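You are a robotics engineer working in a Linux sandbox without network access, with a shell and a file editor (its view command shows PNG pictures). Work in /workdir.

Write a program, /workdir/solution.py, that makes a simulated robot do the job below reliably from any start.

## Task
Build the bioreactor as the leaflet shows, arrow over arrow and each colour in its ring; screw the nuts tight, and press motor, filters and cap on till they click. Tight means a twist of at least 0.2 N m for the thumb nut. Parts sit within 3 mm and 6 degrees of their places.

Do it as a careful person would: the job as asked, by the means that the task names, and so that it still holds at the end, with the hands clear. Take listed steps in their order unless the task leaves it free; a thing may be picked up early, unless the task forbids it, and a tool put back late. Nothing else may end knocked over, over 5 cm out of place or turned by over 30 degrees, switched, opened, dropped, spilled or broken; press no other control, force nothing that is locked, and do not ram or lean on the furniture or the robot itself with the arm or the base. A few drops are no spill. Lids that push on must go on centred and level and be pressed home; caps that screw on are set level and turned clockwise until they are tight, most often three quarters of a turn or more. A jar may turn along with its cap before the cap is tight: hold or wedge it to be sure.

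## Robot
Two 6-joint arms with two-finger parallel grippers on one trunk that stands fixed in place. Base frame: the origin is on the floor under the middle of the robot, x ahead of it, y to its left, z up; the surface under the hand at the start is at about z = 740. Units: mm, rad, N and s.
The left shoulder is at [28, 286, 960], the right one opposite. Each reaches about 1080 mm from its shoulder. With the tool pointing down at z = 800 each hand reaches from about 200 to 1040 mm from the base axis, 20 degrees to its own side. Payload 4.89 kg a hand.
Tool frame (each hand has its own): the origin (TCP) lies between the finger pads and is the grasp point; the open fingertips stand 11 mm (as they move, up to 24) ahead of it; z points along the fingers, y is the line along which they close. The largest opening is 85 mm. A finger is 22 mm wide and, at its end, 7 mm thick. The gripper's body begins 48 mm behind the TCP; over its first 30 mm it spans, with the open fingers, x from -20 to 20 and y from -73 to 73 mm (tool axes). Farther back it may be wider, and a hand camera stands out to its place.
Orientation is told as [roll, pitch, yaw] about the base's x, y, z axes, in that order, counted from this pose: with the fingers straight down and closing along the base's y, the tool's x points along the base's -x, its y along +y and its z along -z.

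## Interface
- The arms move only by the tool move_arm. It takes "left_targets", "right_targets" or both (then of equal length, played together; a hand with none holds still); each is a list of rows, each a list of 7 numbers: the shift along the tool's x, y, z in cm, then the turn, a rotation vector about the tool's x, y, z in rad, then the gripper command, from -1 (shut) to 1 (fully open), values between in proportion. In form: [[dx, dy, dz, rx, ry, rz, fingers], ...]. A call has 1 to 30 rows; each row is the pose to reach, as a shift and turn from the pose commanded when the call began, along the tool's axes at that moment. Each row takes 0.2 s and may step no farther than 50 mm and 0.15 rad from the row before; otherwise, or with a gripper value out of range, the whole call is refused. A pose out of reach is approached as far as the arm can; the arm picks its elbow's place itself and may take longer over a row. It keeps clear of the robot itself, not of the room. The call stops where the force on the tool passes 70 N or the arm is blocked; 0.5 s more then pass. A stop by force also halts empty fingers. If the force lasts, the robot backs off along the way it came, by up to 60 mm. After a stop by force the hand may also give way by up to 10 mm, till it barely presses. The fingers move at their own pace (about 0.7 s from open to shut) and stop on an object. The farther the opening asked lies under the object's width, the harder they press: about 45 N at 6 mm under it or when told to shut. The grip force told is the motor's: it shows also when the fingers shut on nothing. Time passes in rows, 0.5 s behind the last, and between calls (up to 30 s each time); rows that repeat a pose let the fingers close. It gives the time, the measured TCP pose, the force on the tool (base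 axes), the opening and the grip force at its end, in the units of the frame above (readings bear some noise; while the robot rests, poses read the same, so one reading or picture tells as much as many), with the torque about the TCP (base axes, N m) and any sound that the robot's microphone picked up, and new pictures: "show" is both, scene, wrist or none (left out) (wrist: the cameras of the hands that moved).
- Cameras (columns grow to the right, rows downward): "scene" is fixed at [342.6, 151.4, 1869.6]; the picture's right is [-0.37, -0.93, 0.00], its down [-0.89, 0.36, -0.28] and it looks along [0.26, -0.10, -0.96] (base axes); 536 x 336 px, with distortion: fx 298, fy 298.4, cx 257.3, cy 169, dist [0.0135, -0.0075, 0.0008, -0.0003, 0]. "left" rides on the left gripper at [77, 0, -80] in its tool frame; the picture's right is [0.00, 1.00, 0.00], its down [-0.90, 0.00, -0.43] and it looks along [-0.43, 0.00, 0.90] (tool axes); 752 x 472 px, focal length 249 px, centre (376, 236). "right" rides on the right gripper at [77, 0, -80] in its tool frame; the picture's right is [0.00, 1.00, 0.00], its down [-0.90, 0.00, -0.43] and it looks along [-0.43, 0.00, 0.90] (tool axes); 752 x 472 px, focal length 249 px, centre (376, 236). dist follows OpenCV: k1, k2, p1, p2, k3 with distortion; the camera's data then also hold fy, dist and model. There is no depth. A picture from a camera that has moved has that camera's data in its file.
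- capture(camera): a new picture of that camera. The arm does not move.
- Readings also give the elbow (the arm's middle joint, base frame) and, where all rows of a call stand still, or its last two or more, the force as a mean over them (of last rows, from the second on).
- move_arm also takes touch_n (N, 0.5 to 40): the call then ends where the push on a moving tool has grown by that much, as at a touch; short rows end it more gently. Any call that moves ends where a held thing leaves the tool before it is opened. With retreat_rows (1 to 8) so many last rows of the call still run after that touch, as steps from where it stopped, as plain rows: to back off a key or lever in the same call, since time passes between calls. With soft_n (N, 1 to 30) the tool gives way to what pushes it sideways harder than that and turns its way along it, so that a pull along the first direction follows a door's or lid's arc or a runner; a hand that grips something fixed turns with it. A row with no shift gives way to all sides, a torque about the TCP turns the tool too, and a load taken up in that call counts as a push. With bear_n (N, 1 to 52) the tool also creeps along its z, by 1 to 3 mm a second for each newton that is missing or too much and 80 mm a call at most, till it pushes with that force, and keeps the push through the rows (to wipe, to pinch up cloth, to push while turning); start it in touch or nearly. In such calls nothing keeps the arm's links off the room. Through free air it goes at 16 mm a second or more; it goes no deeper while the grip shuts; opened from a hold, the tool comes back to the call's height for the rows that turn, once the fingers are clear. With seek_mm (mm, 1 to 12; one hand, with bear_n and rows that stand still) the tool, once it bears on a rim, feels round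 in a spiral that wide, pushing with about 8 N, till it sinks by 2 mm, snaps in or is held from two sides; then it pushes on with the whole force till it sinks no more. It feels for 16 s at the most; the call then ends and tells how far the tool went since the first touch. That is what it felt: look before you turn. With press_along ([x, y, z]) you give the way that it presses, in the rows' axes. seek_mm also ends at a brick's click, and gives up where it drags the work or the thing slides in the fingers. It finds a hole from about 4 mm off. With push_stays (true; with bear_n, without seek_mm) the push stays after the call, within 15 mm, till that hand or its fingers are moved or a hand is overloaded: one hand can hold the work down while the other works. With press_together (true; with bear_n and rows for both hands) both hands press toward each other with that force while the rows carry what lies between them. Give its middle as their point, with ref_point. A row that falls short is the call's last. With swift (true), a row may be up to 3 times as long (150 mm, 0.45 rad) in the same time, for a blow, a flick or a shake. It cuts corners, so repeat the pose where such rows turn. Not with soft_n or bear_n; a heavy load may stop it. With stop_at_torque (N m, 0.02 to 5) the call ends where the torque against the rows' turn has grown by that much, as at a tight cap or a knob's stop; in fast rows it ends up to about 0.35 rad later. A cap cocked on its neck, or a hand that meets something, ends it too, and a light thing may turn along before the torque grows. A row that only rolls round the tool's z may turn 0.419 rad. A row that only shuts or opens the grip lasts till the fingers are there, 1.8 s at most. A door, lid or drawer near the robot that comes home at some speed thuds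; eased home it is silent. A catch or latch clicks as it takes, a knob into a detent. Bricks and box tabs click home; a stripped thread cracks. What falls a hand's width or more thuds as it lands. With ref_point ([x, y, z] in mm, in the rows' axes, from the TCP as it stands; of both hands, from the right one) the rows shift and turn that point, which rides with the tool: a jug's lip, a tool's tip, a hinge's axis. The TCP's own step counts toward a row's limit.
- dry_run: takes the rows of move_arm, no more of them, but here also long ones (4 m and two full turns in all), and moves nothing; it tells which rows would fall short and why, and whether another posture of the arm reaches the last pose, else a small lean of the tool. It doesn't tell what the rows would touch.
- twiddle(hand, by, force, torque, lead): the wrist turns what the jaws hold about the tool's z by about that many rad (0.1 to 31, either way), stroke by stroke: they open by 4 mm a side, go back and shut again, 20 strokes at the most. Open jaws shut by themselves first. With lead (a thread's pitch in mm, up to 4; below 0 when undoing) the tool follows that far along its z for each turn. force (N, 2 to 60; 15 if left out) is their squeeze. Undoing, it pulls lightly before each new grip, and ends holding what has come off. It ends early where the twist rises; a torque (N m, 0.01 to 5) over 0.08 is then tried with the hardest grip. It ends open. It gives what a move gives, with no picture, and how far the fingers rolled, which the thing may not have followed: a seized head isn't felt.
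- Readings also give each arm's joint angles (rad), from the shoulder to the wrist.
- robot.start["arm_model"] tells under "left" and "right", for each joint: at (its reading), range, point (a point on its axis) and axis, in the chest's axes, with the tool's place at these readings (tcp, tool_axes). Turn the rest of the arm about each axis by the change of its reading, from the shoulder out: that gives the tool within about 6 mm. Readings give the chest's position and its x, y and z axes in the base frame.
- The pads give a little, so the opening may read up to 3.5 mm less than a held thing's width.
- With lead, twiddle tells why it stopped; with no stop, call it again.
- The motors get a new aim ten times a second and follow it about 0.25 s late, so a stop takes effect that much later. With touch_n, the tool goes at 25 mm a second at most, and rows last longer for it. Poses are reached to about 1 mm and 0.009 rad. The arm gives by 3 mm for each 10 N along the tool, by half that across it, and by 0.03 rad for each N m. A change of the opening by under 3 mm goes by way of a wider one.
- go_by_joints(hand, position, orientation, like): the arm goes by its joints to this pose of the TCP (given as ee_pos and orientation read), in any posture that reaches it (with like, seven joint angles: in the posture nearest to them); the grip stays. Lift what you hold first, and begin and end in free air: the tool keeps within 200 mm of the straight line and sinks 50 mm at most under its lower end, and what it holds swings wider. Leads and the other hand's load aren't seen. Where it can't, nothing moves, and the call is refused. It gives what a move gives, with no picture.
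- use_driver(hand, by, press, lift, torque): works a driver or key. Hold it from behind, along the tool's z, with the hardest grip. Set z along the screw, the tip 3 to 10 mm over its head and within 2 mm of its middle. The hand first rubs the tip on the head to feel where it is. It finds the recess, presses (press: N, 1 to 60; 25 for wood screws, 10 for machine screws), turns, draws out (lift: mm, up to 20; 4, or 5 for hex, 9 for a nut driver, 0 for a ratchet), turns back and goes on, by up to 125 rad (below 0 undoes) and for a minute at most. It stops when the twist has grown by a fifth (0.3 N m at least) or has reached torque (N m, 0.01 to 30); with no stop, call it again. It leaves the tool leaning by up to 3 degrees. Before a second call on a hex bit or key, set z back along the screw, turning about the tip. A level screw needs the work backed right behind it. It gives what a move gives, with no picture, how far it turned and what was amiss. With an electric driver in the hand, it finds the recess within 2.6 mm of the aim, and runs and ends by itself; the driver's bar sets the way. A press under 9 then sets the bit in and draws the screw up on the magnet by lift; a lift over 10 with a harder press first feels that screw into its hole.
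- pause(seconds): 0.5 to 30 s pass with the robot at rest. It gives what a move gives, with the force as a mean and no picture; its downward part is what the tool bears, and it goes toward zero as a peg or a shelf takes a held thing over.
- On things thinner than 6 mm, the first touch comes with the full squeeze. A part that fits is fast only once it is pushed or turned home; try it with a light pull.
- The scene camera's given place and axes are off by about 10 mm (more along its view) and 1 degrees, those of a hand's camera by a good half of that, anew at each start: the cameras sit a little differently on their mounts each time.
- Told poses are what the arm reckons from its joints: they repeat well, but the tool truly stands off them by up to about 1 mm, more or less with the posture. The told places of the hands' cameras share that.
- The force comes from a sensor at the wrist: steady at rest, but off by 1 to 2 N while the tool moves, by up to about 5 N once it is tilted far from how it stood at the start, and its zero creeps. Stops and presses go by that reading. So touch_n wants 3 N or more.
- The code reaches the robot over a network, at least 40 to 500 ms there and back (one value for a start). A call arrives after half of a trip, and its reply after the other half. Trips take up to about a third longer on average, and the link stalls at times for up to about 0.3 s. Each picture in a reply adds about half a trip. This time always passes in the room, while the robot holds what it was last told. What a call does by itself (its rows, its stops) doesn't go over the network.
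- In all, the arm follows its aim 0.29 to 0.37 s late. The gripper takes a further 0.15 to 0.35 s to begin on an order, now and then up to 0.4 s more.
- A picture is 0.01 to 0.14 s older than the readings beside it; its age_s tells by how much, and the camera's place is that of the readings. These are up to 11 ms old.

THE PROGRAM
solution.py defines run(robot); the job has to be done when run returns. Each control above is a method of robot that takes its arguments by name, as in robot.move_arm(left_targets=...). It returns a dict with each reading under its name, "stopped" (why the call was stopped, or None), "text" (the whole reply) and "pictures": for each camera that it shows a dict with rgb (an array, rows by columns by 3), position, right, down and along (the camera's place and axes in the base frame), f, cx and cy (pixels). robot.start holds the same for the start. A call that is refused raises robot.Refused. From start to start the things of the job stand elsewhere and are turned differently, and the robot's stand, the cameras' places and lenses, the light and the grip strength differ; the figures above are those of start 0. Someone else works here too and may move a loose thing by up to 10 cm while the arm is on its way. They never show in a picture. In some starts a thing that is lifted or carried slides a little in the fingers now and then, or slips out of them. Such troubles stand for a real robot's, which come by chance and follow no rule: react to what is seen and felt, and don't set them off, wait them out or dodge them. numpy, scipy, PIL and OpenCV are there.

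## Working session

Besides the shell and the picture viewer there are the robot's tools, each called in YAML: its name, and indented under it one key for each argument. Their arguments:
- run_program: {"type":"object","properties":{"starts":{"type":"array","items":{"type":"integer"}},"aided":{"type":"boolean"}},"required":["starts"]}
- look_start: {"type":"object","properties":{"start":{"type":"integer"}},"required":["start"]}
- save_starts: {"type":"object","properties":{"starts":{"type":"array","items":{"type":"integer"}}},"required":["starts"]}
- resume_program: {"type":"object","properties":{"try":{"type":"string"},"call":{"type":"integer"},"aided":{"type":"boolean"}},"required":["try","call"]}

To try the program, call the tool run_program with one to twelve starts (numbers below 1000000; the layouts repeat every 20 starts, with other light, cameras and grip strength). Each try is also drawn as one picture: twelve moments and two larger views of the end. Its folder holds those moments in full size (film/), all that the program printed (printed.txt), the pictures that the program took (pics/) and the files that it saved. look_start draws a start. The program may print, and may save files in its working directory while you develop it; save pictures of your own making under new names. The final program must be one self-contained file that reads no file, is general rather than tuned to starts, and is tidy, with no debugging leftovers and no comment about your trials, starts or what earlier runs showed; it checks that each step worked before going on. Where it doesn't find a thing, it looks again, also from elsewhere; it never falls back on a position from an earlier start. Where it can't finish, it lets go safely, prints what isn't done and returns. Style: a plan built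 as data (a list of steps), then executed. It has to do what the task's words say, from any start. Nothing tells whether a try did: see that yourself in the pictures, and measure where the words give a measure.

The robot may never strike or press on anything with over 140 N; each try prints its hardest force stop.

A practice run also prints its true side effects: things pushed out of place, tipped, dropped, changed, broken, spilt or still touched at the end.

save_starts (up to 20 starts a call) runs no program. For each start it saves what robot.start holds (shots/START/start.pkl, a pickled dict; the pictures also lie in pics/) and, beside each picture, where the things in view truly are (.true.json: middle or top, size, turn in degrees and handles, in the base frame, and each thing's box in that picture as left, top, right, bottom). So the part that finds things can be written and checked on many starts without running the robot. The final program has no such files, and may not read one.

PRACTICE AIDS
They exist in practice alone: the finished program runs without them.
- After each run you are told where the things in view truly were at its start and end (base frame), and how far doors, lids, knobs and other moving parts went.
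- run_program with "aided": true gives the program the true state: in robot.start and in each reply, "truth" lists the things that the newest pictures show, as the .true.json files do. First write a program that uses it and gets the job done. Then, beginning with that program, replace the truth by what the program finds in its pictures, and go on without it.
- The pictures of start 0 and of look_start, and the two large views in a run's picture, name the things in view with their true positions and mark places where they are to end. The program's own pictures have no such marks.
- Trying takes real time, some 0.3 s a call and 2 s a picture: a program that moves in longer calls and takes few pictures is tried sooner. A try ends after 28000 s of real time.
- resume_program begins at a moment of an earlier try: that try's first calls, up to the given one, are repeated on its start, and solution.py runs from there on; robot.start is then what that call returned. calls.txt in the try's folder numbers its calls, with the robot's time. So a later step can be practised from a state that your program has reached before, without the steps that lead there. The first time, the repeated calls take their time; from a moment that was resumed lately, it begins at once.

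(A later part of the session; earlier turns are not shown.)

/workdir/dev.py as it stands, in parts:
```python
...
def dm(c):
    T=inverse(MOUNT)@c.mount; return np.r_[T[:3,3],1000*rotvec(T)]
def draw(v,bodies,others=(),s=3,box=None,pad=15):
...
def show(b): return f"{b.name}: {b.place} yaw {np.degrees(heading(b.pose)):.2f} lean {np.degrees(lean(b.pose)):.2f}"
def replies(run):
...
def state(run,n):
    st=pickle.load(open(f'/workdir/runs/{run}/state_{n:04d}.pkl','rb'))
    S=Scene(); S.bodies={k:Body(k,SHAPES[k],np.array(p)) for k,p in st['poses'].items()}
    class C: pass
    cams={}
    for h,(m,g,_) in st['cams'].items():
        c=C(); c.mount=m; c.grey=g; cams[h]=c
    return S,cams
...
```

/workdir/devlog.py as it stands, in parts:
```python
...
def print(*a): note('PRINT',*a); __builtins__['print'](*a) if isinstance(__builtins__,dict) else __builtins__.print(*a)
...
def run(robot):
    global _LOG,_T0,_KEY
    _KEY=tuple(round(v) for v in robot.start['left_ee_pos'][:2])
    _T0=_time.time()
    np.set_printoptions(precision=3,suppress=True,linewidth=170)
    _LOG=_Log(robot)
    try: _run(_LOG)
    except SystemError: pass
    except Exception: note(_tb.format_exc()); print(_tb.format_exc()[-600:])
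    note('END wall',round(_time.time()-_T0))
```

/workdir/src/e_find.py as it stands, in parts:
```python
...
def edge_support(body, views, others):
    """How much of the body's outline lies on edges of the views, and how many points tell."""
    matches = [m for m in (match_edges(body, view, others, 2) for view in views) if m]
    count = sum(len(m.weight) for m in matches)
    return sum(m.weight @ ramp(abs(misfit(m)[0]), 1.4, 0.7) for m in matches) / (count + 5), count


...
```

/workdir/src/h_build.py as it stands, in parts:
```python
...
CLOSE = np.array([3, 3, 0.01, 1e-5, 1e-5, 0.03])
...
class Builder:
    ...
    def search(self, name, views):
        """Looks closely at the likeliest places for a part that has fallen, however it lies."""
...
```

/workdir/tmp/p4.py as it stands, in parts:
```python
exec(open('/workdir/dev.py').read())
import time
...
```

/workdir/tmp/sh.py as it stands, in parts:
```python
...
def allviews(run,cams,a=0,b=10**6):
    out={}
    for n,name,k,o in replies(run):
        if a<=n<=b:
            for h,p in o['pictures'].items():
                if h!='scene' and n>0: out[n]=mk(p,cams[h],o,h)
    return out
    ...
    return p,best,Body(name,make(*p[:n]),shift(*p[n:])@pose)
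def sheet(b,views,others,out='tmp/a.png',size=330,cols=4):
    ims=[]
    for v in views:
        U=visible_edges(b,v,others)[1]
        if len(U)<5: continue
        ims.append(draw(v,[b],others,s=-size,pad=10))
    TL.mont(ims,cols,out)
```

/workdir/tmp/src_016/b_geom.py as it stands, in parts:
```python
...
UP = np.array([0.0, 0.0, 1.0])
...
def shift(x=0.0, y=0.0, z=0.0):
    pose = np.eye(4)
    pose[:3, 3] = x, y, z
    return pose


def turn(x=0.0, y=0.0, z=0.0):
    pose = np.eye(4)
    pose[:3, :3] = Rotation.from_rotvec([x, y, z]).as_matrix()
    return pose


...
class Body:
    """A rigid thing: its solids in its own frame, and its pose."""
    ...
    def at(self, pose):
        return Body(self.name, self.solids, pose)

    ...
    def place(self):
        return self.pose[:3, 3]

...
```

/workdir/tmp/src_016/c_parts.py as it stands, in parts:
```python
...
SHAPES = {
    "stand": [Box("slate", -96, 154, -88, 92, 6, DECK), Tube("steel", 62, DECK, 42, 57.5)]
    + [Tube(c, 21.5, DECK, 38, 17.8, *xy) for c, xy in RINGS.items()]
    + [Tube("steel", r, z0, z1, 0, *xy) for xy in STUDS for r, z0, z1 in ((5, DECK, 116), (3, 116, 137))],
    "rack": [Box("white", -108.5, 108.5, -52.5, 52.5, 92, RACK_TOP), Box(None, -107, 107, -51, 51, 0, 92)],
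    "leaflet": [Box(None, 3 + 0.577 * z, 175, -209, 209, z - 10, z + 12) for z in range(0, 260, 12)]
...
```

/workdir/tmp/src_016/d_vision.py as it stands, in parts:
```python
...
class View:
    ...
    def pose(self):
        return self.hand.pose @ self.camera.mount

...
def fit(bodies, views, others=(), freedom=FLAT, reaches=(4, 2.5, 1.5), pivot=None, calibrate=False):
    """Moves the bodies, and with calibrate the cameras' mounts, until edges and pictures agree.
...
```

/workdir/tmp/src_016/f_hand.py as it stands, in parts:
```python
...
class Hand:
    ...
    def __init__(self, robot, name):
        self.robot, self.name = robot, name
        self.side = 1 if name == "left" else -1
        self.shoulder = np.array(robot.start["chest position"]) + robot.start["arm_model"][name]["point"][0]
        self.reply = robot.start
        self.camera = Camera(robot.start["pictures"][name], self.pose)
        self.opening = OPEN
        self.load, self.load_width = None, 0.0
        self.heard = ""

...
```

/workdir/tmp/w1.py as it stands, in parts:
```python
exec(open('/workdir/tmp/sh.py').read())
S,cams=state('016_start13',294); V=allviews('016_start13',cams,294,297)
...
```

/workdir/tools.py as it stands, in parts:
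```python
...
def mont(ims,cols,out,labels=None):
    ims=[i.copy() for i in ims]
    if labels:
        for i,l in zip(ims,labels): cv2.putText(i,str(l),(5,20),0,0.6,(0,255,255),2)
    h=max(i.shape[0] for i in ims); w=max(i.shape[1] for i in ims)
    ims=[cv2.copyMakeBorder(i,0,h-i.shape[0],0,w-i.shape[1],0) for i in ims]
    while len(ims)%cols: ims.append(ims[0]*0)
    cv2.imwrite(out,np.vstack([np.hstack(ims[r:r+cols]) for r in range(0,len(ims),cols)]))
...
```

```bash
cd /workdir && ./lg 017_start34 "step head plate" "step nut 1" | cut -c1-200 | head -90
```

```text
 >> step head plate left 3.0 pitch 0
#87 l P -> t=299.1 p=[756.5,349.7,819.1] o=[0.003,0.002,1.3] F=[0.0,0.4,0.5] Tz=-0.02 w=54.9 g=0.1
 >> refit head plate 0.44 882 [ 0.45 -0.06 -0. ] 0.0003
#88 l P touch_n=5 -> t=301.8 p=[755.8,350.3,776.0] o=[0.003,0.002,1.3] F=[0.0,-0.2,0.6] Tz=-0.02 w=54.9 g=0.1
 >> refit head plate 0.35 887 [ 0.46 -0.01 -0. ] -0.0001
#89 l -> t=304.2 p=[755.7,350.3,775.9] o=[0.0,0.002,1.301] F=[-1.3,0.5,2.7] Tz=0.03 w=42.3 g=42.7
#90 l -> t=305.5 p=[755.4,350.2,801.3] o=[0.003,0.002,1.3] F=[0.5,0.2,-4.3] Tz=-0.02 w=42.3 g=42.8
#91 l -> t=311.9 p=[717.4,43.8,948.2] o=[0.004,0.003,-1.525] F=[0.1,0.5,-3.9] Tz=-0.01 w=42.3 g=42.6
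#92 l P -> t=313.6 p=[713.2,3.5,928.4] o=[0.002,0.005,-1.895] F=[0.3,0.6,-3.6] Tz=-0.01 w=42.3 g=42.7
 >> in hand | 0.36 [0. 0. 0.1] [-0. -0. 5.] | 0.47 [-0.4 -0.1 2.1] [ 1. -0. 5.] | 0.37 [-0.4 -0.1 2. ] [ 1. -2. 6.]
 >> refit stand 0.6 148 [ 1.02 -0.18 0. ] 0.0052
#93 l P -> t=316.5 p=[712.3,4.4,921.5] o=[0.0,0.005,-1.895] F=[0.3,0.1,-3.8] Tz=-0.01 w=42.3 g=42.6
 >> in hand | 0.54 [-0.1 0. 0. ] [-0. 0. -1.] | 0.48 [-0.1 0. 0. ] [-0. 0. -1.] | 0.38 [-0.1 0. 0. ] [-0. 2. -1.]
 >> refit stand 0.57 158 [ 0.65 -0.26 0. ] 0.005
#94 l touch_n=5 -> t=319.1 p=[713.6,4.1,919.3] o=[-0.002,-0.004,-1.887] F=[0.5,0.7,-3.9] Tz=0.02 w=42.3 g=42.6
#95 l touch_n=5 -> t=320.3 p=[713.8,4.0,916.6] o=[0.0,0.005,-1.887] F=[-0.2,0.2,-3.4] Tz=-0.02 w=42.3 g=43.0
#96 l touch_n=5 -> t=322.3 p=[712.8,4.7,911.8] o=[0.007,0.004,-1.887] F=[-0.6,1.0,-2.9] Tz=-0.05 w=42.3 g=42.7 STOP=7 touch
 >> lowered [-0.62 0.7 16.73] [ 0. -0.006 0. ]
#97 l bear_n=2.5 -> t=329.0 p=[712.6,4.5,906.1] o=[0.0,0.005,-1.894] F=[-1.0,2.2,-3.1] Tz=-0.2 w=42.3 g=42.6
#98 l touch_n=5 -> t=330.2 p=[712.5,4.5,901.6] o=[0.002,0.005,-1.894] F=[-3.3,3.6,-4.9] Tz=-0.26 w=42.3 g=43.4 STOP=3 touch
 >> lowered [-0.92 0.5 6.53] [ 0.003 -0.002 -0.007]
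#99 l P -> t=331.7 p=[713.8,3.6,932.3] o=[0.005,0.002,-1.885] F=[0.5,-0.3,-4.4] Tz=-0.03 w=42.3 g=42.8
 >> in hand | 0.48 [-0.1 -0.1 -0.1] [ 0. -1. -2.] | 0.42 [-0.1 -0.1 -0.2] [ 2. -1. -1.] | 0.41 [-0.5 -0.1 0.1] [ 0. -26. 2.]
 >> refit stand 0.63 133 [0.17 0.16 0. ] 0.0035
#100 l P -> t=334.8 p=[713.2,4.2,922.2] o=[0.005,0.002,-1.885] F=[0.5,-0.2,-3.5] Tz=0.01 w=42.3 g=43.0
 >> in hand | 0.47 [-0. 0. -0.] [ 0. -1. -1.] | 0.41 [-0. 0. -0.] [ 1. -1. -1.] | 0.40 [-0.4 0. 0.2] [ 1. -26. 5.]
 >> refit stand 0.58 159 [ 0.24 -0.1 -0. ] 0.0012
#101 l touch_n=5 -> t=337.7 p=[715.0,4.0,919.4] o=[-0.003,0.005,-1.876] F=[0.4,0.7,-3.7] Tz=0.0 w=42.3 g=42.5
#102 l touch_n=5 -> t=338.8 p=[713.5,4.2,917.0] o=[0.005,0.002,-1.885] F=[0.4,0.2,-4.1] Tz=0.01 w=42.3 g=42.4
#103 l touch_n=5 -> t=341.0 p=[713.0,4.6,911.2] o=[0.002,0.002,-1.887] F=[0.1,0.7,-3.5] Tz=-0.02 w=42.3 g=42.7 STOP=8 touch
 >> lowered [-0.9 0.44 16.23] [-0.002 0. -0.002]
#104 l bear_n=2.5 -> t=347.8 p=[713.3,4.5,902.3] o=[-0.007,0.002,-1.894] F=[-2.4,2.1,-2.7] Tz=0.01 w=42.3 g=42.7
#105 l touch_n=5 -> t=349.0 p=[713.0,4.7,900.9] o=[-0.003,0.007,-1.889] F=[-3.5,2.0,-3.8] Tz=-0.29 w=42.3 g=42.7 STOP=3 touch
 >> lowered [-0.9 0.54 5.93] [ 0.004 0.003 -0.004]
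#106 l P -> t=350.5 p=[713.6,4.3,931.2] o=[0.007,0.005,-1.88] F=[0.4,-0.1,-4.4] Tz=-0.04 w=42.3 g=42.6
 >> in hand | 0.41 [-0. -0.1 0. ] [ 0. -1. 5.] | 0.39 [-0.1 -0.1 0.5] [ 3. -0. 6.] | 0.37 [-0.6 -0.1 0.2] [ 2. -36. 10.]
 >> refit stand 0.61 141 [ 0.97 -0.43 -0. ] 0.006
#107 l P -> t=352.6 p=[715.0,3.2,922.3] o=[0.005,0.005,-1.871] F=[0.3,0.6,-3.3] Tz=0.0 w=42.3 g=42.4
 >> in hand | 0.44 [-0. -0. 0.] [ 0. -1. 0.] | 0.40 [-0.1 -0. 0.4] [ 1. -0. 1.] | 0.39 [-0.6 0. 0.2] [ 2. -36. 5.]
 >> refit stand 0.59 153 [-0.17 -0.14 -0. ] -0.0001
#108 l touch_n=5 -> t=355.4 p=[715.2,3.5,919.5] o=[-0.002,0.009,-1.88] F=[0.2,0.3,-3.0] Tz=-0.03 w=42.3 g=42.4
#109 l touch_n=5 -> t=356.5 p=[714.5,3.7,917.9] o=[0.002,-0.004,-1.871] F=[0.2,0.2,-3.7] Tz=-0.01 w=42.3 g=42.6
#110 l touch_n=5 -> t=358.6 p=[714.4,3.8,911.9] o=[-0.003,0.011,-1.871] F=[0.5,0.1,-3.3] Tz=0.0 w=42.3 g=42.3 STOP=8 touch
 >> lowered [-0.37 0.26 16.92] [0.007 0.003 0.003]
#111 l bear_n=2.5 -> t=365.4 p=[713.9,4.6,911.3] o=[-0.001,0.01,-1.88] F=[-2.5,2.8,-1.7] Tz=-0.2 w=42.3 g=42.7
#112 l touch_n=5 -> t=366.5 p=[714.2,4.6,911.2] o=[-0.005,0.005,-1.88] F=[-1.8,3.0,-2.5] Tz=-0.2 w=42.3 g=42.8 STOP=3 touch
 >> lowered [-0.57 1.06 16.22] [ 0.002 0.006 -0.006]
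#113 l P -> t=367.8 p=[715.7,2.5,930.1] o=[0.004,0.002,-1.866] F=[0.5,0.4,-4.6] Tz=-0.04 w=42.3 g=42.3
 >> PRINT head plate: the head plate does not go in
#114 l -> t=373.4 p=[751.0,310.1,951.2] o=[0.004,0.004,0.939] F=[0.3,-0.2,-4.3] Tz=0.0 w=42.3 g=42.5
#115 l P -> t=376.1 p=[756.5,350.2,809.2] o=[0.002,-0.002,1.304] F=[0.5,0.0,-4.0] Tz=0.01 w=42.3 g=43.1
 >> in hand | 0.40 [0. 0.1 0. ] [ 0. -0. -6.] | 0.33 [-0.1 0. 0.4] [ 6. -0. -4.] | 0.41 [-0.8 -0. 0.2] [ 10. -56. 2.]
#116 l -> t=379.1 p=[755.4,350.9,798.2] o=[0.012,0.064,1.313] F=[0.3,0.2,-3.9] Tz=0.0 w=42.3 g=42.3
#117 l touch_n=5 -> t=380.3 p=[756.4,350.3,793.2] o=[0.012,0.064,1.313] F=[-0.2,0.5,-3.8] Tz=0.0 w=42.3 g=42.5
#118 l touch_n=5 -> t=381.4 p=[755.8,351.3,790.4] o=[0.012,0.064,1.313] F=[0.2,0.5,-3.8] Tz=0.0 w=42.3 g=42.8
#119 l touch_n=5 -> t=385.1 p=[756.5,351.4,775.7] o=[0.007,0.056,1.304] F=[-0.4,1.7,0.3] Tz=-0.04 w=42.3 g=42.7 STOP=16 touch
 >> lowered [ 0.36 0.48 -2.52] [ 0.004 -0.006 -0.006]
#120 l -> t=386.4 p=[756.4,351.4,775.8] o=[0.007,0.056,1.304] F=[0.0,0.3,0.4] Tz=-0.02 w=47.9 g=0.0
#121 l P -> t=388.4 p=[756.1,351.4,831.0] o=[0.007,0.056,1.304] F=[0.5,0.5,-0.1] Tz=-0.02 w=47.9 g=0.1
 >> STATE 121 survey cpu 76 wall 594
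 >> locate head plate [(0.07), (0.58)] [755.9 350. 740. ] 0
 >> STATE 135 head plate cpu 84 wall 651
 >> step head plate left 3.0 pitch 0
#136 l P -> t=448.7 p=[755.3,351.2,818.7] o=[0.002,-0.005,1.297] F=[0.2,0.6,0.2] Tz=-0.02 w=55.3 g=0.0
 >> refit head plate 0.42 899 [ 0.06 -0.1 -0. ] -0.0022
#137 l P touch_n=5 -> t=451.6 p=[755.8,349.7,775.8] o=[0.003,0.0,1.297] F=[0.2,0.7,0.6] Tz=-0.01 w=55.3 g=0.1
 >> refit head plate 0.35 889 [-0.03 0.08 -0. ] -0.002
 >> PRINT head plate: the head plate is not where it was
#138 l P -> t=453.7 p=[755.8,349.8,830.7] o=[0.002,0.002,1.297] F=[0.1,0.8,-0.4] Tz=-0.02 w=55.3 g=0.0
 >> STATE 138 survey cpu 85 wall 665
 >> locate head plate [(0.07), (0.61)] [756. 350.2 740. ] 0
 >> STATE 152 head plate cpu 94 wall 721
 >> step head plate left 3.0 pitch 0
#153 l P -> t=515.5 p=[756.7,350.8,819.9] o=[0.002,-0.005,1.297] F=[0.5,0.5,0.0] Tz=0.0 w=55.3 g=0.2
 >> refit head plate 0.45 889 [ 0.06 -0.15 -0. ] 0.0016
#154 l P touch_n=5 -> t=518.4 p=[756.0,349.7,776.1] o=[-0.007,-0.002,1.306] F=[0.3,0.7,-0.1] Tz=-0.01 w=55.3 g=0.0
 >> refit head plate 0.34 886 [ 0.08 -0.33 -0. ] 0.0011
 >> PRINT head plate: the head plate is not where it was
#155 l P -> t=520.4 p=[756.2,350.6,831.1] o=[-0.007,-0.002,1.306] F=[0.3,1.1,-0.5] Tz=-0.04 w=55.3 g=0.1
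 >> STATE 155 survey cpu 95 wall 736
 >> locate head plate [(0.07), (0.6)] [755.8 350.1 740. ] 0
 >> STATE 169 head plate cpu 105 wall 794
 >> step head plate left 3.0 pitch 0
#170 l P -> t=582.8 p=[756.4,350.1,820.5] o=[-0.002,-0.002,1.3] F=[0.1,0.2,-0.3] Tz=-0.01 w=55.3 g=0.0
 >> refit head plate 0.44 883 [ 0.31 -0.16 -0. ] 0.0023
#171 l P touch_n=5 -> t=585.7 p=[756.0,349.4,775.6] o=[-0.002,-0.002,1.3] F=[0.5,0.6,-0.4] Tz=-0.03 w=55.3 g=0.2
 >> refit head plate 0.34 882 [ 0.3 -0.21 -0. ] 0.0029
 >> PRINT head plate: the head plate is not where it was
#172 l P -> t=587.9 p=[756.0,349.4,830.8] o=[-0.002,-0.002,1.3] F=[0.0,0.4,-0.5] Tz=-0.04 w=55.3 g=0.0
 >> STATE 172 survey cpu 105 wall 808
```

```bash
cd /workdir && ./lg 017_start35 "step cap" "step air filter" -v | cut -c1-240 | head -50
```

```text
 >> step cap right 12.8 pitch 6
#386 r P n=16 [-10.27,-25.51,19.13,0.03,-0.1,0.72,-0.36] -> t=1186.8 p=[816.5,-112.5,818.8] o=[0.003,-0.105,-0.169] F=[-0.2,0.4,-0.5] Tz=-0.03 w=26.6 g=0.1
 >> refit cap 0.77 57 [-0.2 -0. -0. ] -0.1745
#387 r P touch_n=5 n=8 [0.45,-0.09,3.84,0,0,0.01,-0.36] -> t=1189.2 p=[816.6,-112.8,780.0] o=[0.003,-0.105,-0.178] F=[-0.4,0.1,-0.6] Tz=-0.01 w=26.6 g=0.1
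 >> refit cap 0.73 73 [-0.25 -0.11 -0. ] -0.1745
#388 r n=1 [0,0,0,0,0,0,-1.0] -> t=1190.6 p=[816.6,-112.8,780.2] o=[-0.002,-0.107,-0.178] F=[-0.5,0.0,-0.4] Tz=-0.01 w=14.8 g=32.1
#389 r n=3 [-0.27,0,-2.49,0,0,0,-1.0] -> t=1192.0 p=[816.4,-112.9,805.2] o=[-0.002,-0.107,-0.178] F=[-0.9,-0.1,-0.7] Tz=-0.02 w=14.8 g=31.6
#390 r n=30 [19.2,10.87,-17.75,-0.26,0,-2.46,-1.0] -> t=1199.2 p=[629.4,31.6,961.1] o=[0.002,-0.103,2.292] F=[0.0,0.0,-0.2] Tz=-0.01 w=14.8 g=31.9
#391 r P n=1 [0.06,0,0.6,0,0,0,-1.0] -> t=1200.2 p=[629.7,31.6,955.1] o=[0.002,-0.103,2.292] F=[-0.3,-0.2,-0.2] Tz=-0.02 w=14.8 g=31.3
 >> in hand | 0.43 [0. 0.1 0. ] [-0. 0. 0.] | 0.38 [-0. 0.1 0.2] [-2. -0. 0.] | 0.29 [-0.2 0.1 0.1] [ -3. -24. -0.]
 >> refit head plate 0.68 200 [-0.11 0.14 -0. ] 0.0026
 >> refit sampling pipe 0.63 51 [ 0.62 -0.46 -0. ] -0.0
#392 r P n=2 [0.11,0,0.9,0,0,0,-1.0] -> t=1201.9 p=[629.4,31.1,946.2] o=[-0.002,-0.11,2.294] F=[0.0,-0.3,-0.5] Tz=-0.01 w=14.8 g=31.7
 >> in hand | 0.36 [0. 0. 0.] [-0. 0. 0.] | 0.32 [0. 0. 0.4] [-0. -0. 0.] | 0.37 [ 2.9 -0. -1.4] [ 1. 163. -1.]
 >> refit head plate 0.67 201 [-0.09 -0.16 -0. ] -0.004
 >> refit sampling pipe 0.63 37 [ 0.09 -0.14 -0. ] 0.0
 >> PRINT cap: a move was refused: row 1 steps farther than a row can; nothing moved
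#393 r n=30 [24.05,-4.23,8.61,0.46,-0.07,2.43,-1.0] -> t=1209.9 p=[813.1,-112.5,834.6] o=[-0.002,-0.272,-0.175] F=[-0.6,0.2,-0.7] Tz=0.0 w=14.8 g=31.7
#394 r P n=2 [0.68,0,2.48,0,0,0,-1.0] -> t=1211.0 p=[813.1,-112.2,809.2] o=[-0.002,-0.272,-0.175] F=[-0.8,0.3,-0.7] Tz=-0.01 w=14.8 g=31.9
 >> in hand | 0.47 [0. 0.1 0. ] [-0. 0. 0.] | 0.36 [0.1 0.1 0.5] [-1. 0. 0.] | 0.48 [-3.1 0.3 1.9] [ -8. -191. 2.]
#395 r n=2 [-0.19,-0.06,0.96,0.01,0.2,0,-1.0] -> t=1212.6 p=[817.3,-113.7,800.2] o=[-0.007,-0.075,-0.174] F=[-0.2,0.2,-0.6] Tz=-0.02 w=14.8 g=32.2
#396 r touch_n=5 n=2 [0.04,0.02,0.52,0,0,0,-1.0] -> t=1213.7 p=[817.6,-113.8,794.8] o=[-0.007,-0.075,-0.185] F=[-0.3,-0.1,-0.3] Tz=-0.01 w=14.8 g=31.6
#397 r touch_n=5 n=2 [0.04,0.02,0.22,0,0,-0.01,-1.0] -> t=1214.8 p=[817.7,-113.7,792.8] o=[-0.007,-0.073,-0.174] F=[-0.2,-0.1,-0.3] Tz=-0.02 w=14.8 g=31.7
#398 r touch_n=5 n=23 [0.24,0.03,2.77,0,0,0,-1.0] -> t=1218.3 p=[817.4,-113.8,780.5] o=[-0.005,-0.082,-0.176] F=[-0.5,0.5,0.3] Tz=-0.02 w=14.8 g=31.9 STOP=14 touch
 >> lowered [ 0.04 -0.22 0.06] [ 0.001 -0.005 0.002]
#399 r n=1 [0,0,0,0,0,0,-0.51] -> t=1219.8 p=[817.4,-113.8,780.5] o=[-0.004,-0.082,-0.185] F=[-0.6,-0.1,-0.8] Tz=-0.02 w=20.4 g=0.1
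#400 r P n=6 [-0.45,-0.02,-5.48,0,0,0,-0.51] -> t=1221.7 p=[817.4,-113.9,835.6] o=[-0.004,-0.082,-0.185] F=[-0.8,0.4,-0.6] Tz=-0.02 w=20.4 g=0.0
 >> STATE 400 survey cpu 176 wall 2465
#401 l P n=1 [0,0,0,0,0,0,1.0] -> t=1222.7 p=[440.6,559.8,1059.8] o=[0.002,-0.005,0.173] F=[0.2,-0.8,-0.8] Tz=0.02 w=84.7 g=0.0
#409 l P n=11 [-29.06,-19.27,0.09,0,0,0.52,1.0] -> t=1252.1 p=[759.6,419.2,1059.9] o=[0.004,0.0,-0.352] F=[0.6,0.4,-1.3] Tz=0.03 w=84.7 g=0.0
#410 l P n=12 [-9.57,-23.03,-0.1,0,0,1.22,1.0] -> t=1255.3 p=[771.3,170.5,1060.8] o=[-0.002,-0.005,-1.567] F=[0.4,1.0,-0.9] Tz=0.01 w=84.7 g=0.1
#411 l P n=15 [-1.94,-25.13,2.14,-0.01,0,-1.57,1.0] -> t=1259.2 p=[520.1,150.3,1039.9] o=[-0.002,-0.002,-0.004] F=[0.2,0.5,-0.2] Tz=0.04 w=84.7 g=0.0
#412 l P n=15 [-7.93,15.0,-0.02,0,0,-1.57,1.0] -> t=1263.1 p=[599.3,300.5,1040.6] o=[0.005,0.0,1.569] F=[0.9,-0.9,-0.8] Tz=0.02 w=84.7 g=0.1
#413 l P n=13 [-17.94,7.96,0.1,0,0,1.39,1.0] -> t=1266.6 p=[518.7,479.5,1040.3] o=[0.0,-0.001,0.178] F=[0.7,-0.8,-0.8] Tz=0.02 w=84.7 g=0.0
 >> locate cap [(0.06), (0.73)] [ 818.1 -113.8 740. ] 0
 >> STATE 413 cap cpu 180 wall 2517
 >> step cap right 12.1 pitch 6
#414 l n=7 [6.32,9.32,-1.98,0,0,0,1.0] -> t=1274.5 p=[440.4,560.5,1059.8] o=[-0.002,-0.001,0.178] F=[1.1,-0.3,-0.6] Tz=0.03 w=84.7 g=0.1
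#415 r P n=23 [-29.31,50.6,23.78,-0.01,-0.11,0,-0.36] -> t=1280.0 p=[816.7,-113.4,821.4] o=[-0.002,-0.106,-0.176] F=[-0.2,0.0,-0.4] Tz=-0.03 w=27.8 g=0.0
 >> refit cap 0.8 58 [ 0.09 0.02 -0. ] -0.1745
#416 r P touch_n=5 n=9 [0.51,-0.01,4.1,0,0,0,-0.36] -> t=1282.6 p=[816.1,-113.7,779.7] o=[-0.002,-0.105,-0.176] F=[0.1,0.0,0.0] Tz=-0.02 w=27.8 g=0.1
 >> refit cap 0.76 73 [ 0.06 0.02 -0. ] -0.1745
#417 r n=1 [0,0,0,0,0,0,-1.0] -> t=1284.0 p=[816.1,-113.8,779.7] o=[0.007,-0.103,-0.176] F=[-0.4,-0.1,-0.2] Tz=-0.02 w=14.8 g=32.1
#418 r n=3 [-0.26,0.02,-2.49,0,0,0,-1.0] -> t=1285.3 p=[815.9,-113.8,804.9] o=[0.007,-0.103,-0.176] F=[-0.5,-0.2,-1.1] Tz=-0.03 w=14.8 g=31.8
#419 r n=30 [19.16,11.21,-17.56,-0.25,0.01,-2.46,-1.0] -> t=1292.6 p=[629.5,32.6,959.8] o=[-0.002,-0.099,2.299] F=[0.0,-0.2,0.0] Tz=-0.02 w=14.8 g=32.0
#420 r P n=1 [0.06,0,0.6,0,0,0,-1.0] -> t=1293.5 p=[629.6,32.9,953.7] o=[-0.003,-0.099,2.299] F=[-0.4,0.0,-0.4] Tz=-0.04 w=14.8 g=31.5
 >> in hand | 0.54 [-0. 0. -0.] [ 0. -0. -0.] | 0.49 [-0. -0. -0.6] [ 0. -0. -0.] | 0.39 [-0.5 0.1 -0.4] [ -2. -25. 0.]
 >> refit head plate 0.68 216 [ 0.37 -0.99 -0. ] -0.0029
 >> refit sampling pipe 0.66 51 [ 0.03 -0.21 -0. ] -0.0
#421 r P n=2 [0.29,0.11,0.78,0,-0.01,0,-1.0] -> t=1295.3 p=[630.0,30.2,945.5] o=[0.005,-0.105,2.299] F=[-0.4,0.5,0.0] Tz=-0.02 w=14.8 g=31.5
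```

```bash
cd /workdir && grep -h "out of reach" runs/01*/calls.log | sed 's/.*out of reach/out of reach/' | cut -c1-420 | sort | uniq -c | sort -rn | head -8; python3 - <<'E'
exec(open('/workdir/dev.py').read())
R=replies('017_start39')
for n,name,k,o in R:
    if n in (286,287,288,335,336): print(n,o['left_joint angles'],o['left_elbow'],o['left_ee_pos'])
print(R[0][3]['arm_model']['left'])
E
```

```text
      2 out of reach, approached as far as the arm can: row 2 (row 2: the arm would meet the other arm; short by 11.0 mm and 0.0 rad)']
      1 out of reach, approached as far as the arm can: row 9 (row 9: the arm would meet the other arm; short by 17.0 mm and 0.0 rad)']
      1 out of reach, approached as far as the arm can: row 8 (row 8: the arm would meet the other arm; short by 26.0 mm and 0.0 rad)']
      1 out of reach, approached as far as the arm can: row 8 (row 8: the arm would meet the other arm; short by 25.0 mm and 0.0 rad)']
      1 out of reach, approached as far as the arm can: row 8 (row 8: the arm would meet the other arm; short by 22.0 mm and 0.0 rad)']
      1 out of reach, approached as far as the arm can: row 2 (row 2: the arm would meet the other arm; short by 9.0 mm and 0.0 rad)']
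      1 out of reach, approached as far as the arm can: row 2 (row 2: the arm would meet the other arm; short by 8.0 mm and 0.0 rad)']
      1 out of reach, approached as far as the arm can: row 2 (row 2: the arm would meet the other arm; short by 6.0 mm and 0.0 rad)']
286 [1.056, 0.656, 0.0, 1.107, 1.614, 2.491, -1.384] [182.1, 190.9, 1297.0] [466.0, -179.2, 1062.0]
287 [1.145, 0.859, 0.0, 1.082, 2.428, 2.597, -2.122] [186.9, 123.9, 1237.0] [471.0, -309.9, 1031.2]
288 [1.143, 0.86, 0.0, 1.079, 2.428, 2.595, -2.124] [186.9, 123.9, 1237.0] [472.0, -310.3, 1031.4]
335 [1.117, 0.895, 0.0, 1.105, 2.353, 2.426, -2.025] [199.0, 118.9, 1225.9] [470.6, -310.9, 948.2]
336 [1.114, 0.904, 0.0, 1.112, 2.372, 2.424, -2.028] [201.0, 116.9, 1222.9] [473.3, -309.7, 939.8]
{'at': [0.09861, 0.27803, 0.0, 1.46049, 1.73922, 1.5708, 0.09861], 'range': [[-2.96706, 2.96706], [-1.65806, 1.95477], [0.0, 0.0], [0.03491, 2.86234], [-1.15192, 4.76475], [-2.96706, 2.96706], [-3.05433, 3.05433]], 'point': [[60.0, 420.0, 0.0], [46.4, 282.7, 0.0], [46.4, 282.7, 0.0], [175.4, 401.5, 408.7], [560.0, 363.5, 343.2], [547.5, 237.1, 343.2], [647.1, 227.3, 243.2]], 'axis': [[0.0, 0.0, -1.0], [0.0985, 0.9951, 0.0], [0.0, 0.0, 0.0], [0.0985, 0.9951, 0.0], [-0.0985, -0.9951, 0.0], [0.9951, -0.0985, 0.0005], [-0.0005, 0.0001, 1.0]], 'slides': [False, False, False, False, False, False, False], 'tcp': [647.2, 227.2, 101.2], 'tool_axes': [[-1.0, -0.0001, -0.0005], [-0.0001, 1.0, -0.0001], [0.0005, -0.0001, -1.0]]}
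```

```bash
cd /workdir && cat > tmp/w2.py <<'E'
exec(open('/workdir/tmp/sh.py').read())
import glob
print(sorted(glob.glob('runs/017_start34/state*'))[:10])
S,cams=state('017_start34',121); V=allviews('017_start34',cams,85,116)
print(V.keys(),[dm(c) for c in cams.values()])
ims=[]
for k in (87,88):
    v=V[k]; b=S['head plate'] if 'head plate' in S.bodies else None
    b=Body('head plate',SHAPES['head plate'],shift(756,350,740)@turn(z=np.radians(-90)))
    fit([b],[v],[],CLOSE,(5,3,2,1.5)); print(show(b),edge_support(b,[v],[]))
    ims.append(draw(v,[b],[],s=-900))
TL.mont(ims,2,'tmp/a.png')
E
python3 tmp/w2.py
```

```text
['runs/017_start34/state_0013.pkl', 'runs/017_start34/state_0024.pkl', 'runs/017_start34/state_0036.pkl', 'runs/017_start34/state_0048.pkl', 'runs/017_start34/state_0050.pkl', 'runs/017_start34/state_0064.pkl', 'runs/017_start34/state_0075.pkl', 'runs/017_start34/state_0086.pkl', 'runs/017_start34/state_0121.pkl', 'runs/017_start34/state_0135.pkl']
dict_keys([86, 87, 88, 92, 93, 99, 100, 106, 107, 113, 115]) [array([ 1.91,  3.96,  2.21,  5.48, -1.42,  0.62]), array([ 1.56,  7.02, 15.83, -1.11,  7.14, -6.12])]
head plate: [755.75 350.1  740.  ] yaw -90.30 lean 0.00 (np.float64(0.43921257229228927), 882)
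head plate: [755.77 350.14 740.  ] yaw -90.33 lean 0.00 (np.float64(0.35312407773704313), 887)
```

View /workdir/tmp/a.png

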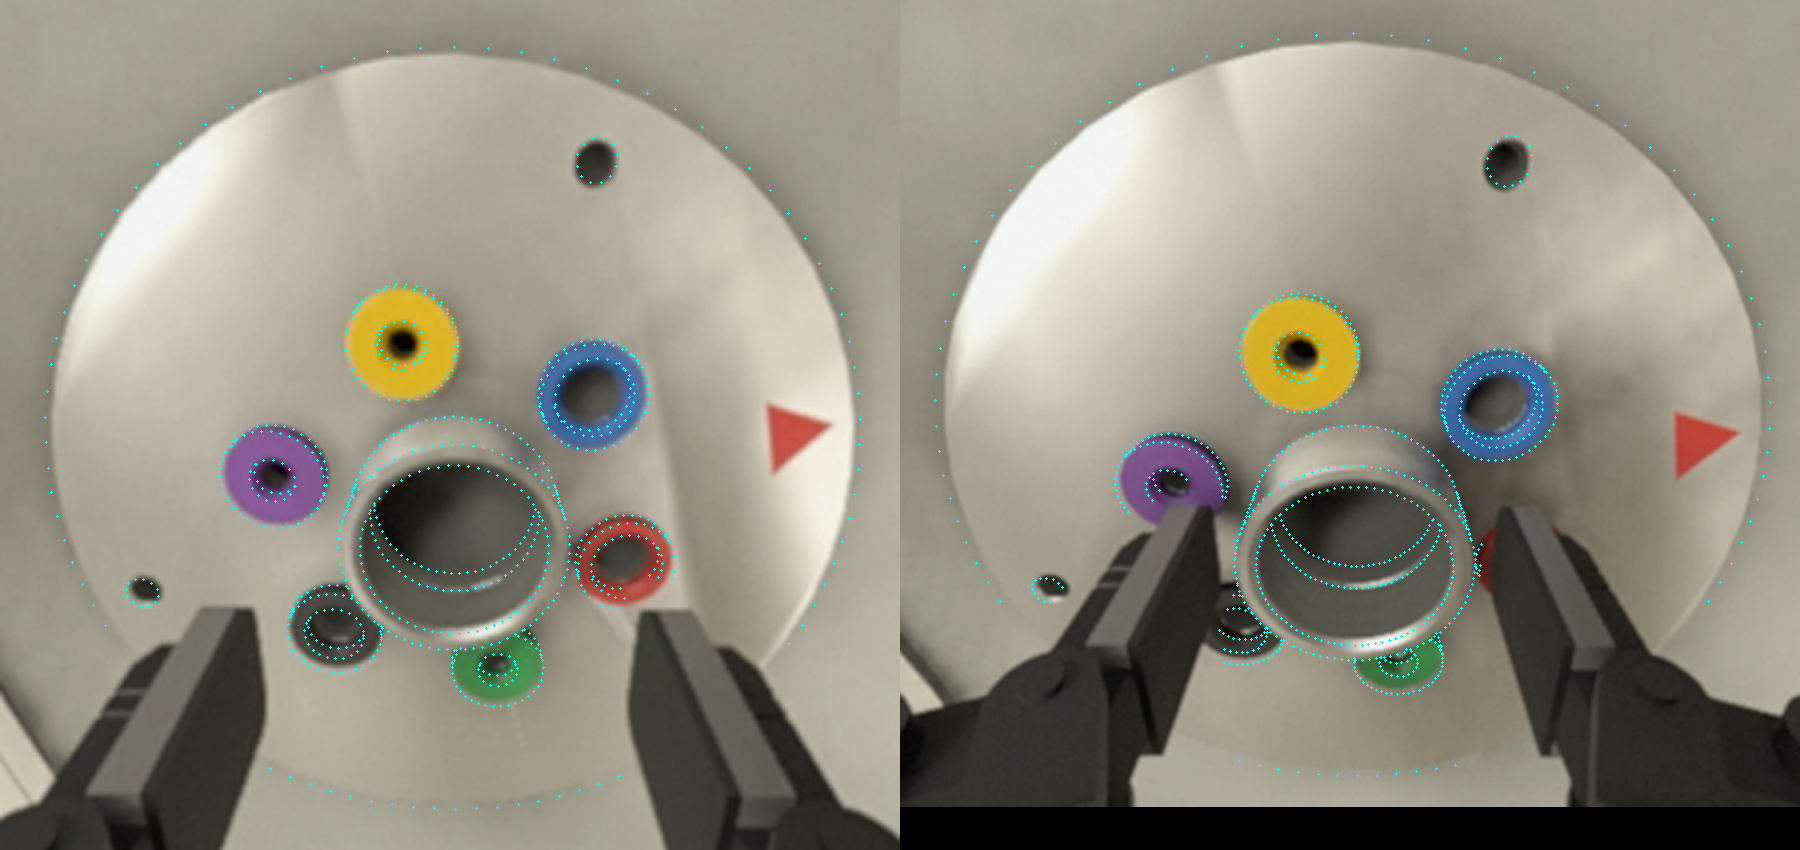

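```bash
cd /workdir && cat > tmp/w3.py <<'E'
exec(open('/workdir/tmp/sh.py').read())
import glob,re
for run in sorted(glob.glob('runs/01[67]_*')):
    run=run[5:]
    L=open(f'runs/{run}/calls.log').read()
    m=re.search(r'STATE (\d+) head plate',L); n=int(m.group(1))
    S,cams=state(run,n); V=allviews(run,cams,n+1,n+4)
    out=[]
    for k,v in list(V.items())[:2]:
        b=S['head plate'].at(S['head plate'].pose)
        fit([b],[v],[],CLOSE,(5,3,2,1.5)); t0=edge_support(b,[v],[])[0]
        fit([b],[v],[],np.array([3,3,5,1e-5,1e-5,0.03]),(5,3,2,1.5)); t1=edge_support(b,[v],[])[0]
        z1=b.place[2]-740
        fit([b],[v],[],np.array([3,3,5,0.05,0.05,0.03]),(3,2,1.5)); t2=edge_support(b,[v],[])[0]
        tool=v.hand.pose
        out.append(f"{t0:.2f} {t1:.2f} dz {z1:5.1f} | {t2:.2f} dz {b.place[2]-740:5.1f} tilt {(1000*tool[:3,:3].T@np.cross(UP,b.pose[:3,2]))[:2].round()}")
    print(run,round(v.f,1),dm(v.camera).round(1),' || '.join(out))
E
python3 tmp/w3.py
```

```text
016_start12 248.9 [-3.1 -7.8  7.3  5.   5.4  0.5] 0.63 0.70 dz  -1.4 | 0.70 dz  -1.5 tilt [3. 1.] || 0.50 0.67 dz  -1.4 | 0.67 dz  -1.5 tilt [2. 0.]
016_start13 248.9 [ 0.2 -6.7 -4.7 -9.9  2.8  0.3] 0.55 0.64 dz  -1.4 | 0.64 dz  -1.5 tilt [-4. -0.] || 0.52 0.65 dz  -1.2 | 0.65 dz  -1.2 tilt [-2.  2.]
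016_start3 248.9 [ 2.7  0.6 -0.9 -4.9  9.1 -4.5] 0.61 0.71 dz  -1.9 | 0.71 dz  -1.9 tilt [2. 2.] || 0.53 0.65 dz  -1.6 | 0.65 dz  -1.6 tilt [-1.  0.]
016_start4 248.9 [ 0.5  2.7  0.7 -3.5 14.9  5.7] 0.58 0.66 dz  -1.6 | 0.66 dz  -1.6 tilt [3. 1.] || 0.49 0.60 dz  -1.5 | 0.60 dz  -1.5 tilt [2. 1.]
017_start28 248.9 [-5.3  0.4  8.5  4.2  9.5  2. ] 0.46 0.59 dz  -2.3 | 0.59 dz  -2.3 tilt [5. 4.] || 0.35 0.55 dz  -2.4 | 0.54 dz  -2.4 tilt [2. 4.]
017_start31 248.9 [ -3.    6.9  10.6 -11.7   4.   -2.1] 0.65 0.72 dz  -1.5 | 0.71 dz  -1.5 tilt [ 1. -2.] || 0.53 0.63 dz  -1.3 | 0.63 dz  -1.4 tilt [-4. -2.]
017_start34 248.9 [ 1.6  7.  15.8 -1.1  7.1 -6.1] 0.44 0.61 dz  -2.5 | 0.61 dz  -2.6 tilt [1. 6.] || 0.35 0.60 dz  -2.3 | 0.60 dz  -2.3 tilt [1. 3.]
017_start35 248.9 [ 4.9  1.1 -4.7 -2.1 -7.2 15.2] 0.67 0.72 dz  -1.3 | 0.72 dz  -1.3 tilt [-0.  0.] || 0.58 0.65 dz  -1.2 | 0.65 dz  -1.2 tilt [-1. -1.]
017_start36 248.9 [ 2.  -2.8 -0.3 -2.3  2.  -2.4] 0.59 0.64 dz  -1.2 | 0.64 dz  -1.2 tilt [-4.  0.] || 0.48 0.62 dz  -1.3 | 0.62 dz  -1.3 tilt [-3.  1.]
017_start37 248.9 [-3.3  3.  13.8  6.9 -5.3  9.2] 0.69 0.71 dz  -0.7 | 0.71 dz  -0.7 tilt [-0.  1.] || 0.60 0.66 dz  -0.7 | 0.66 dz  -0.7 tilt [ 1. -1.]
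017_start38 248.9 [ -4.   -1.1 -10.3   4.5  10.3  15.5] 0.59 0.64 dz  -1.5 | 0.64 dz  -1.6 tilt [4. 4.] || 0.52 0.60 dz  -1.2 | 0.59 dz  -1.2 tilt [1. 4.]
017_start39 248.9 [-5.6 -2.  11.9 -4.3 -6.7 -2.7] 0.63 0.69 dz  -1.3 | 0.69 dz  -1.3 tilt [4. 2.] || 0.50 0.65 dz  -1.2 | 0.65 dz  -1.2 tilt [0. 1.]
```

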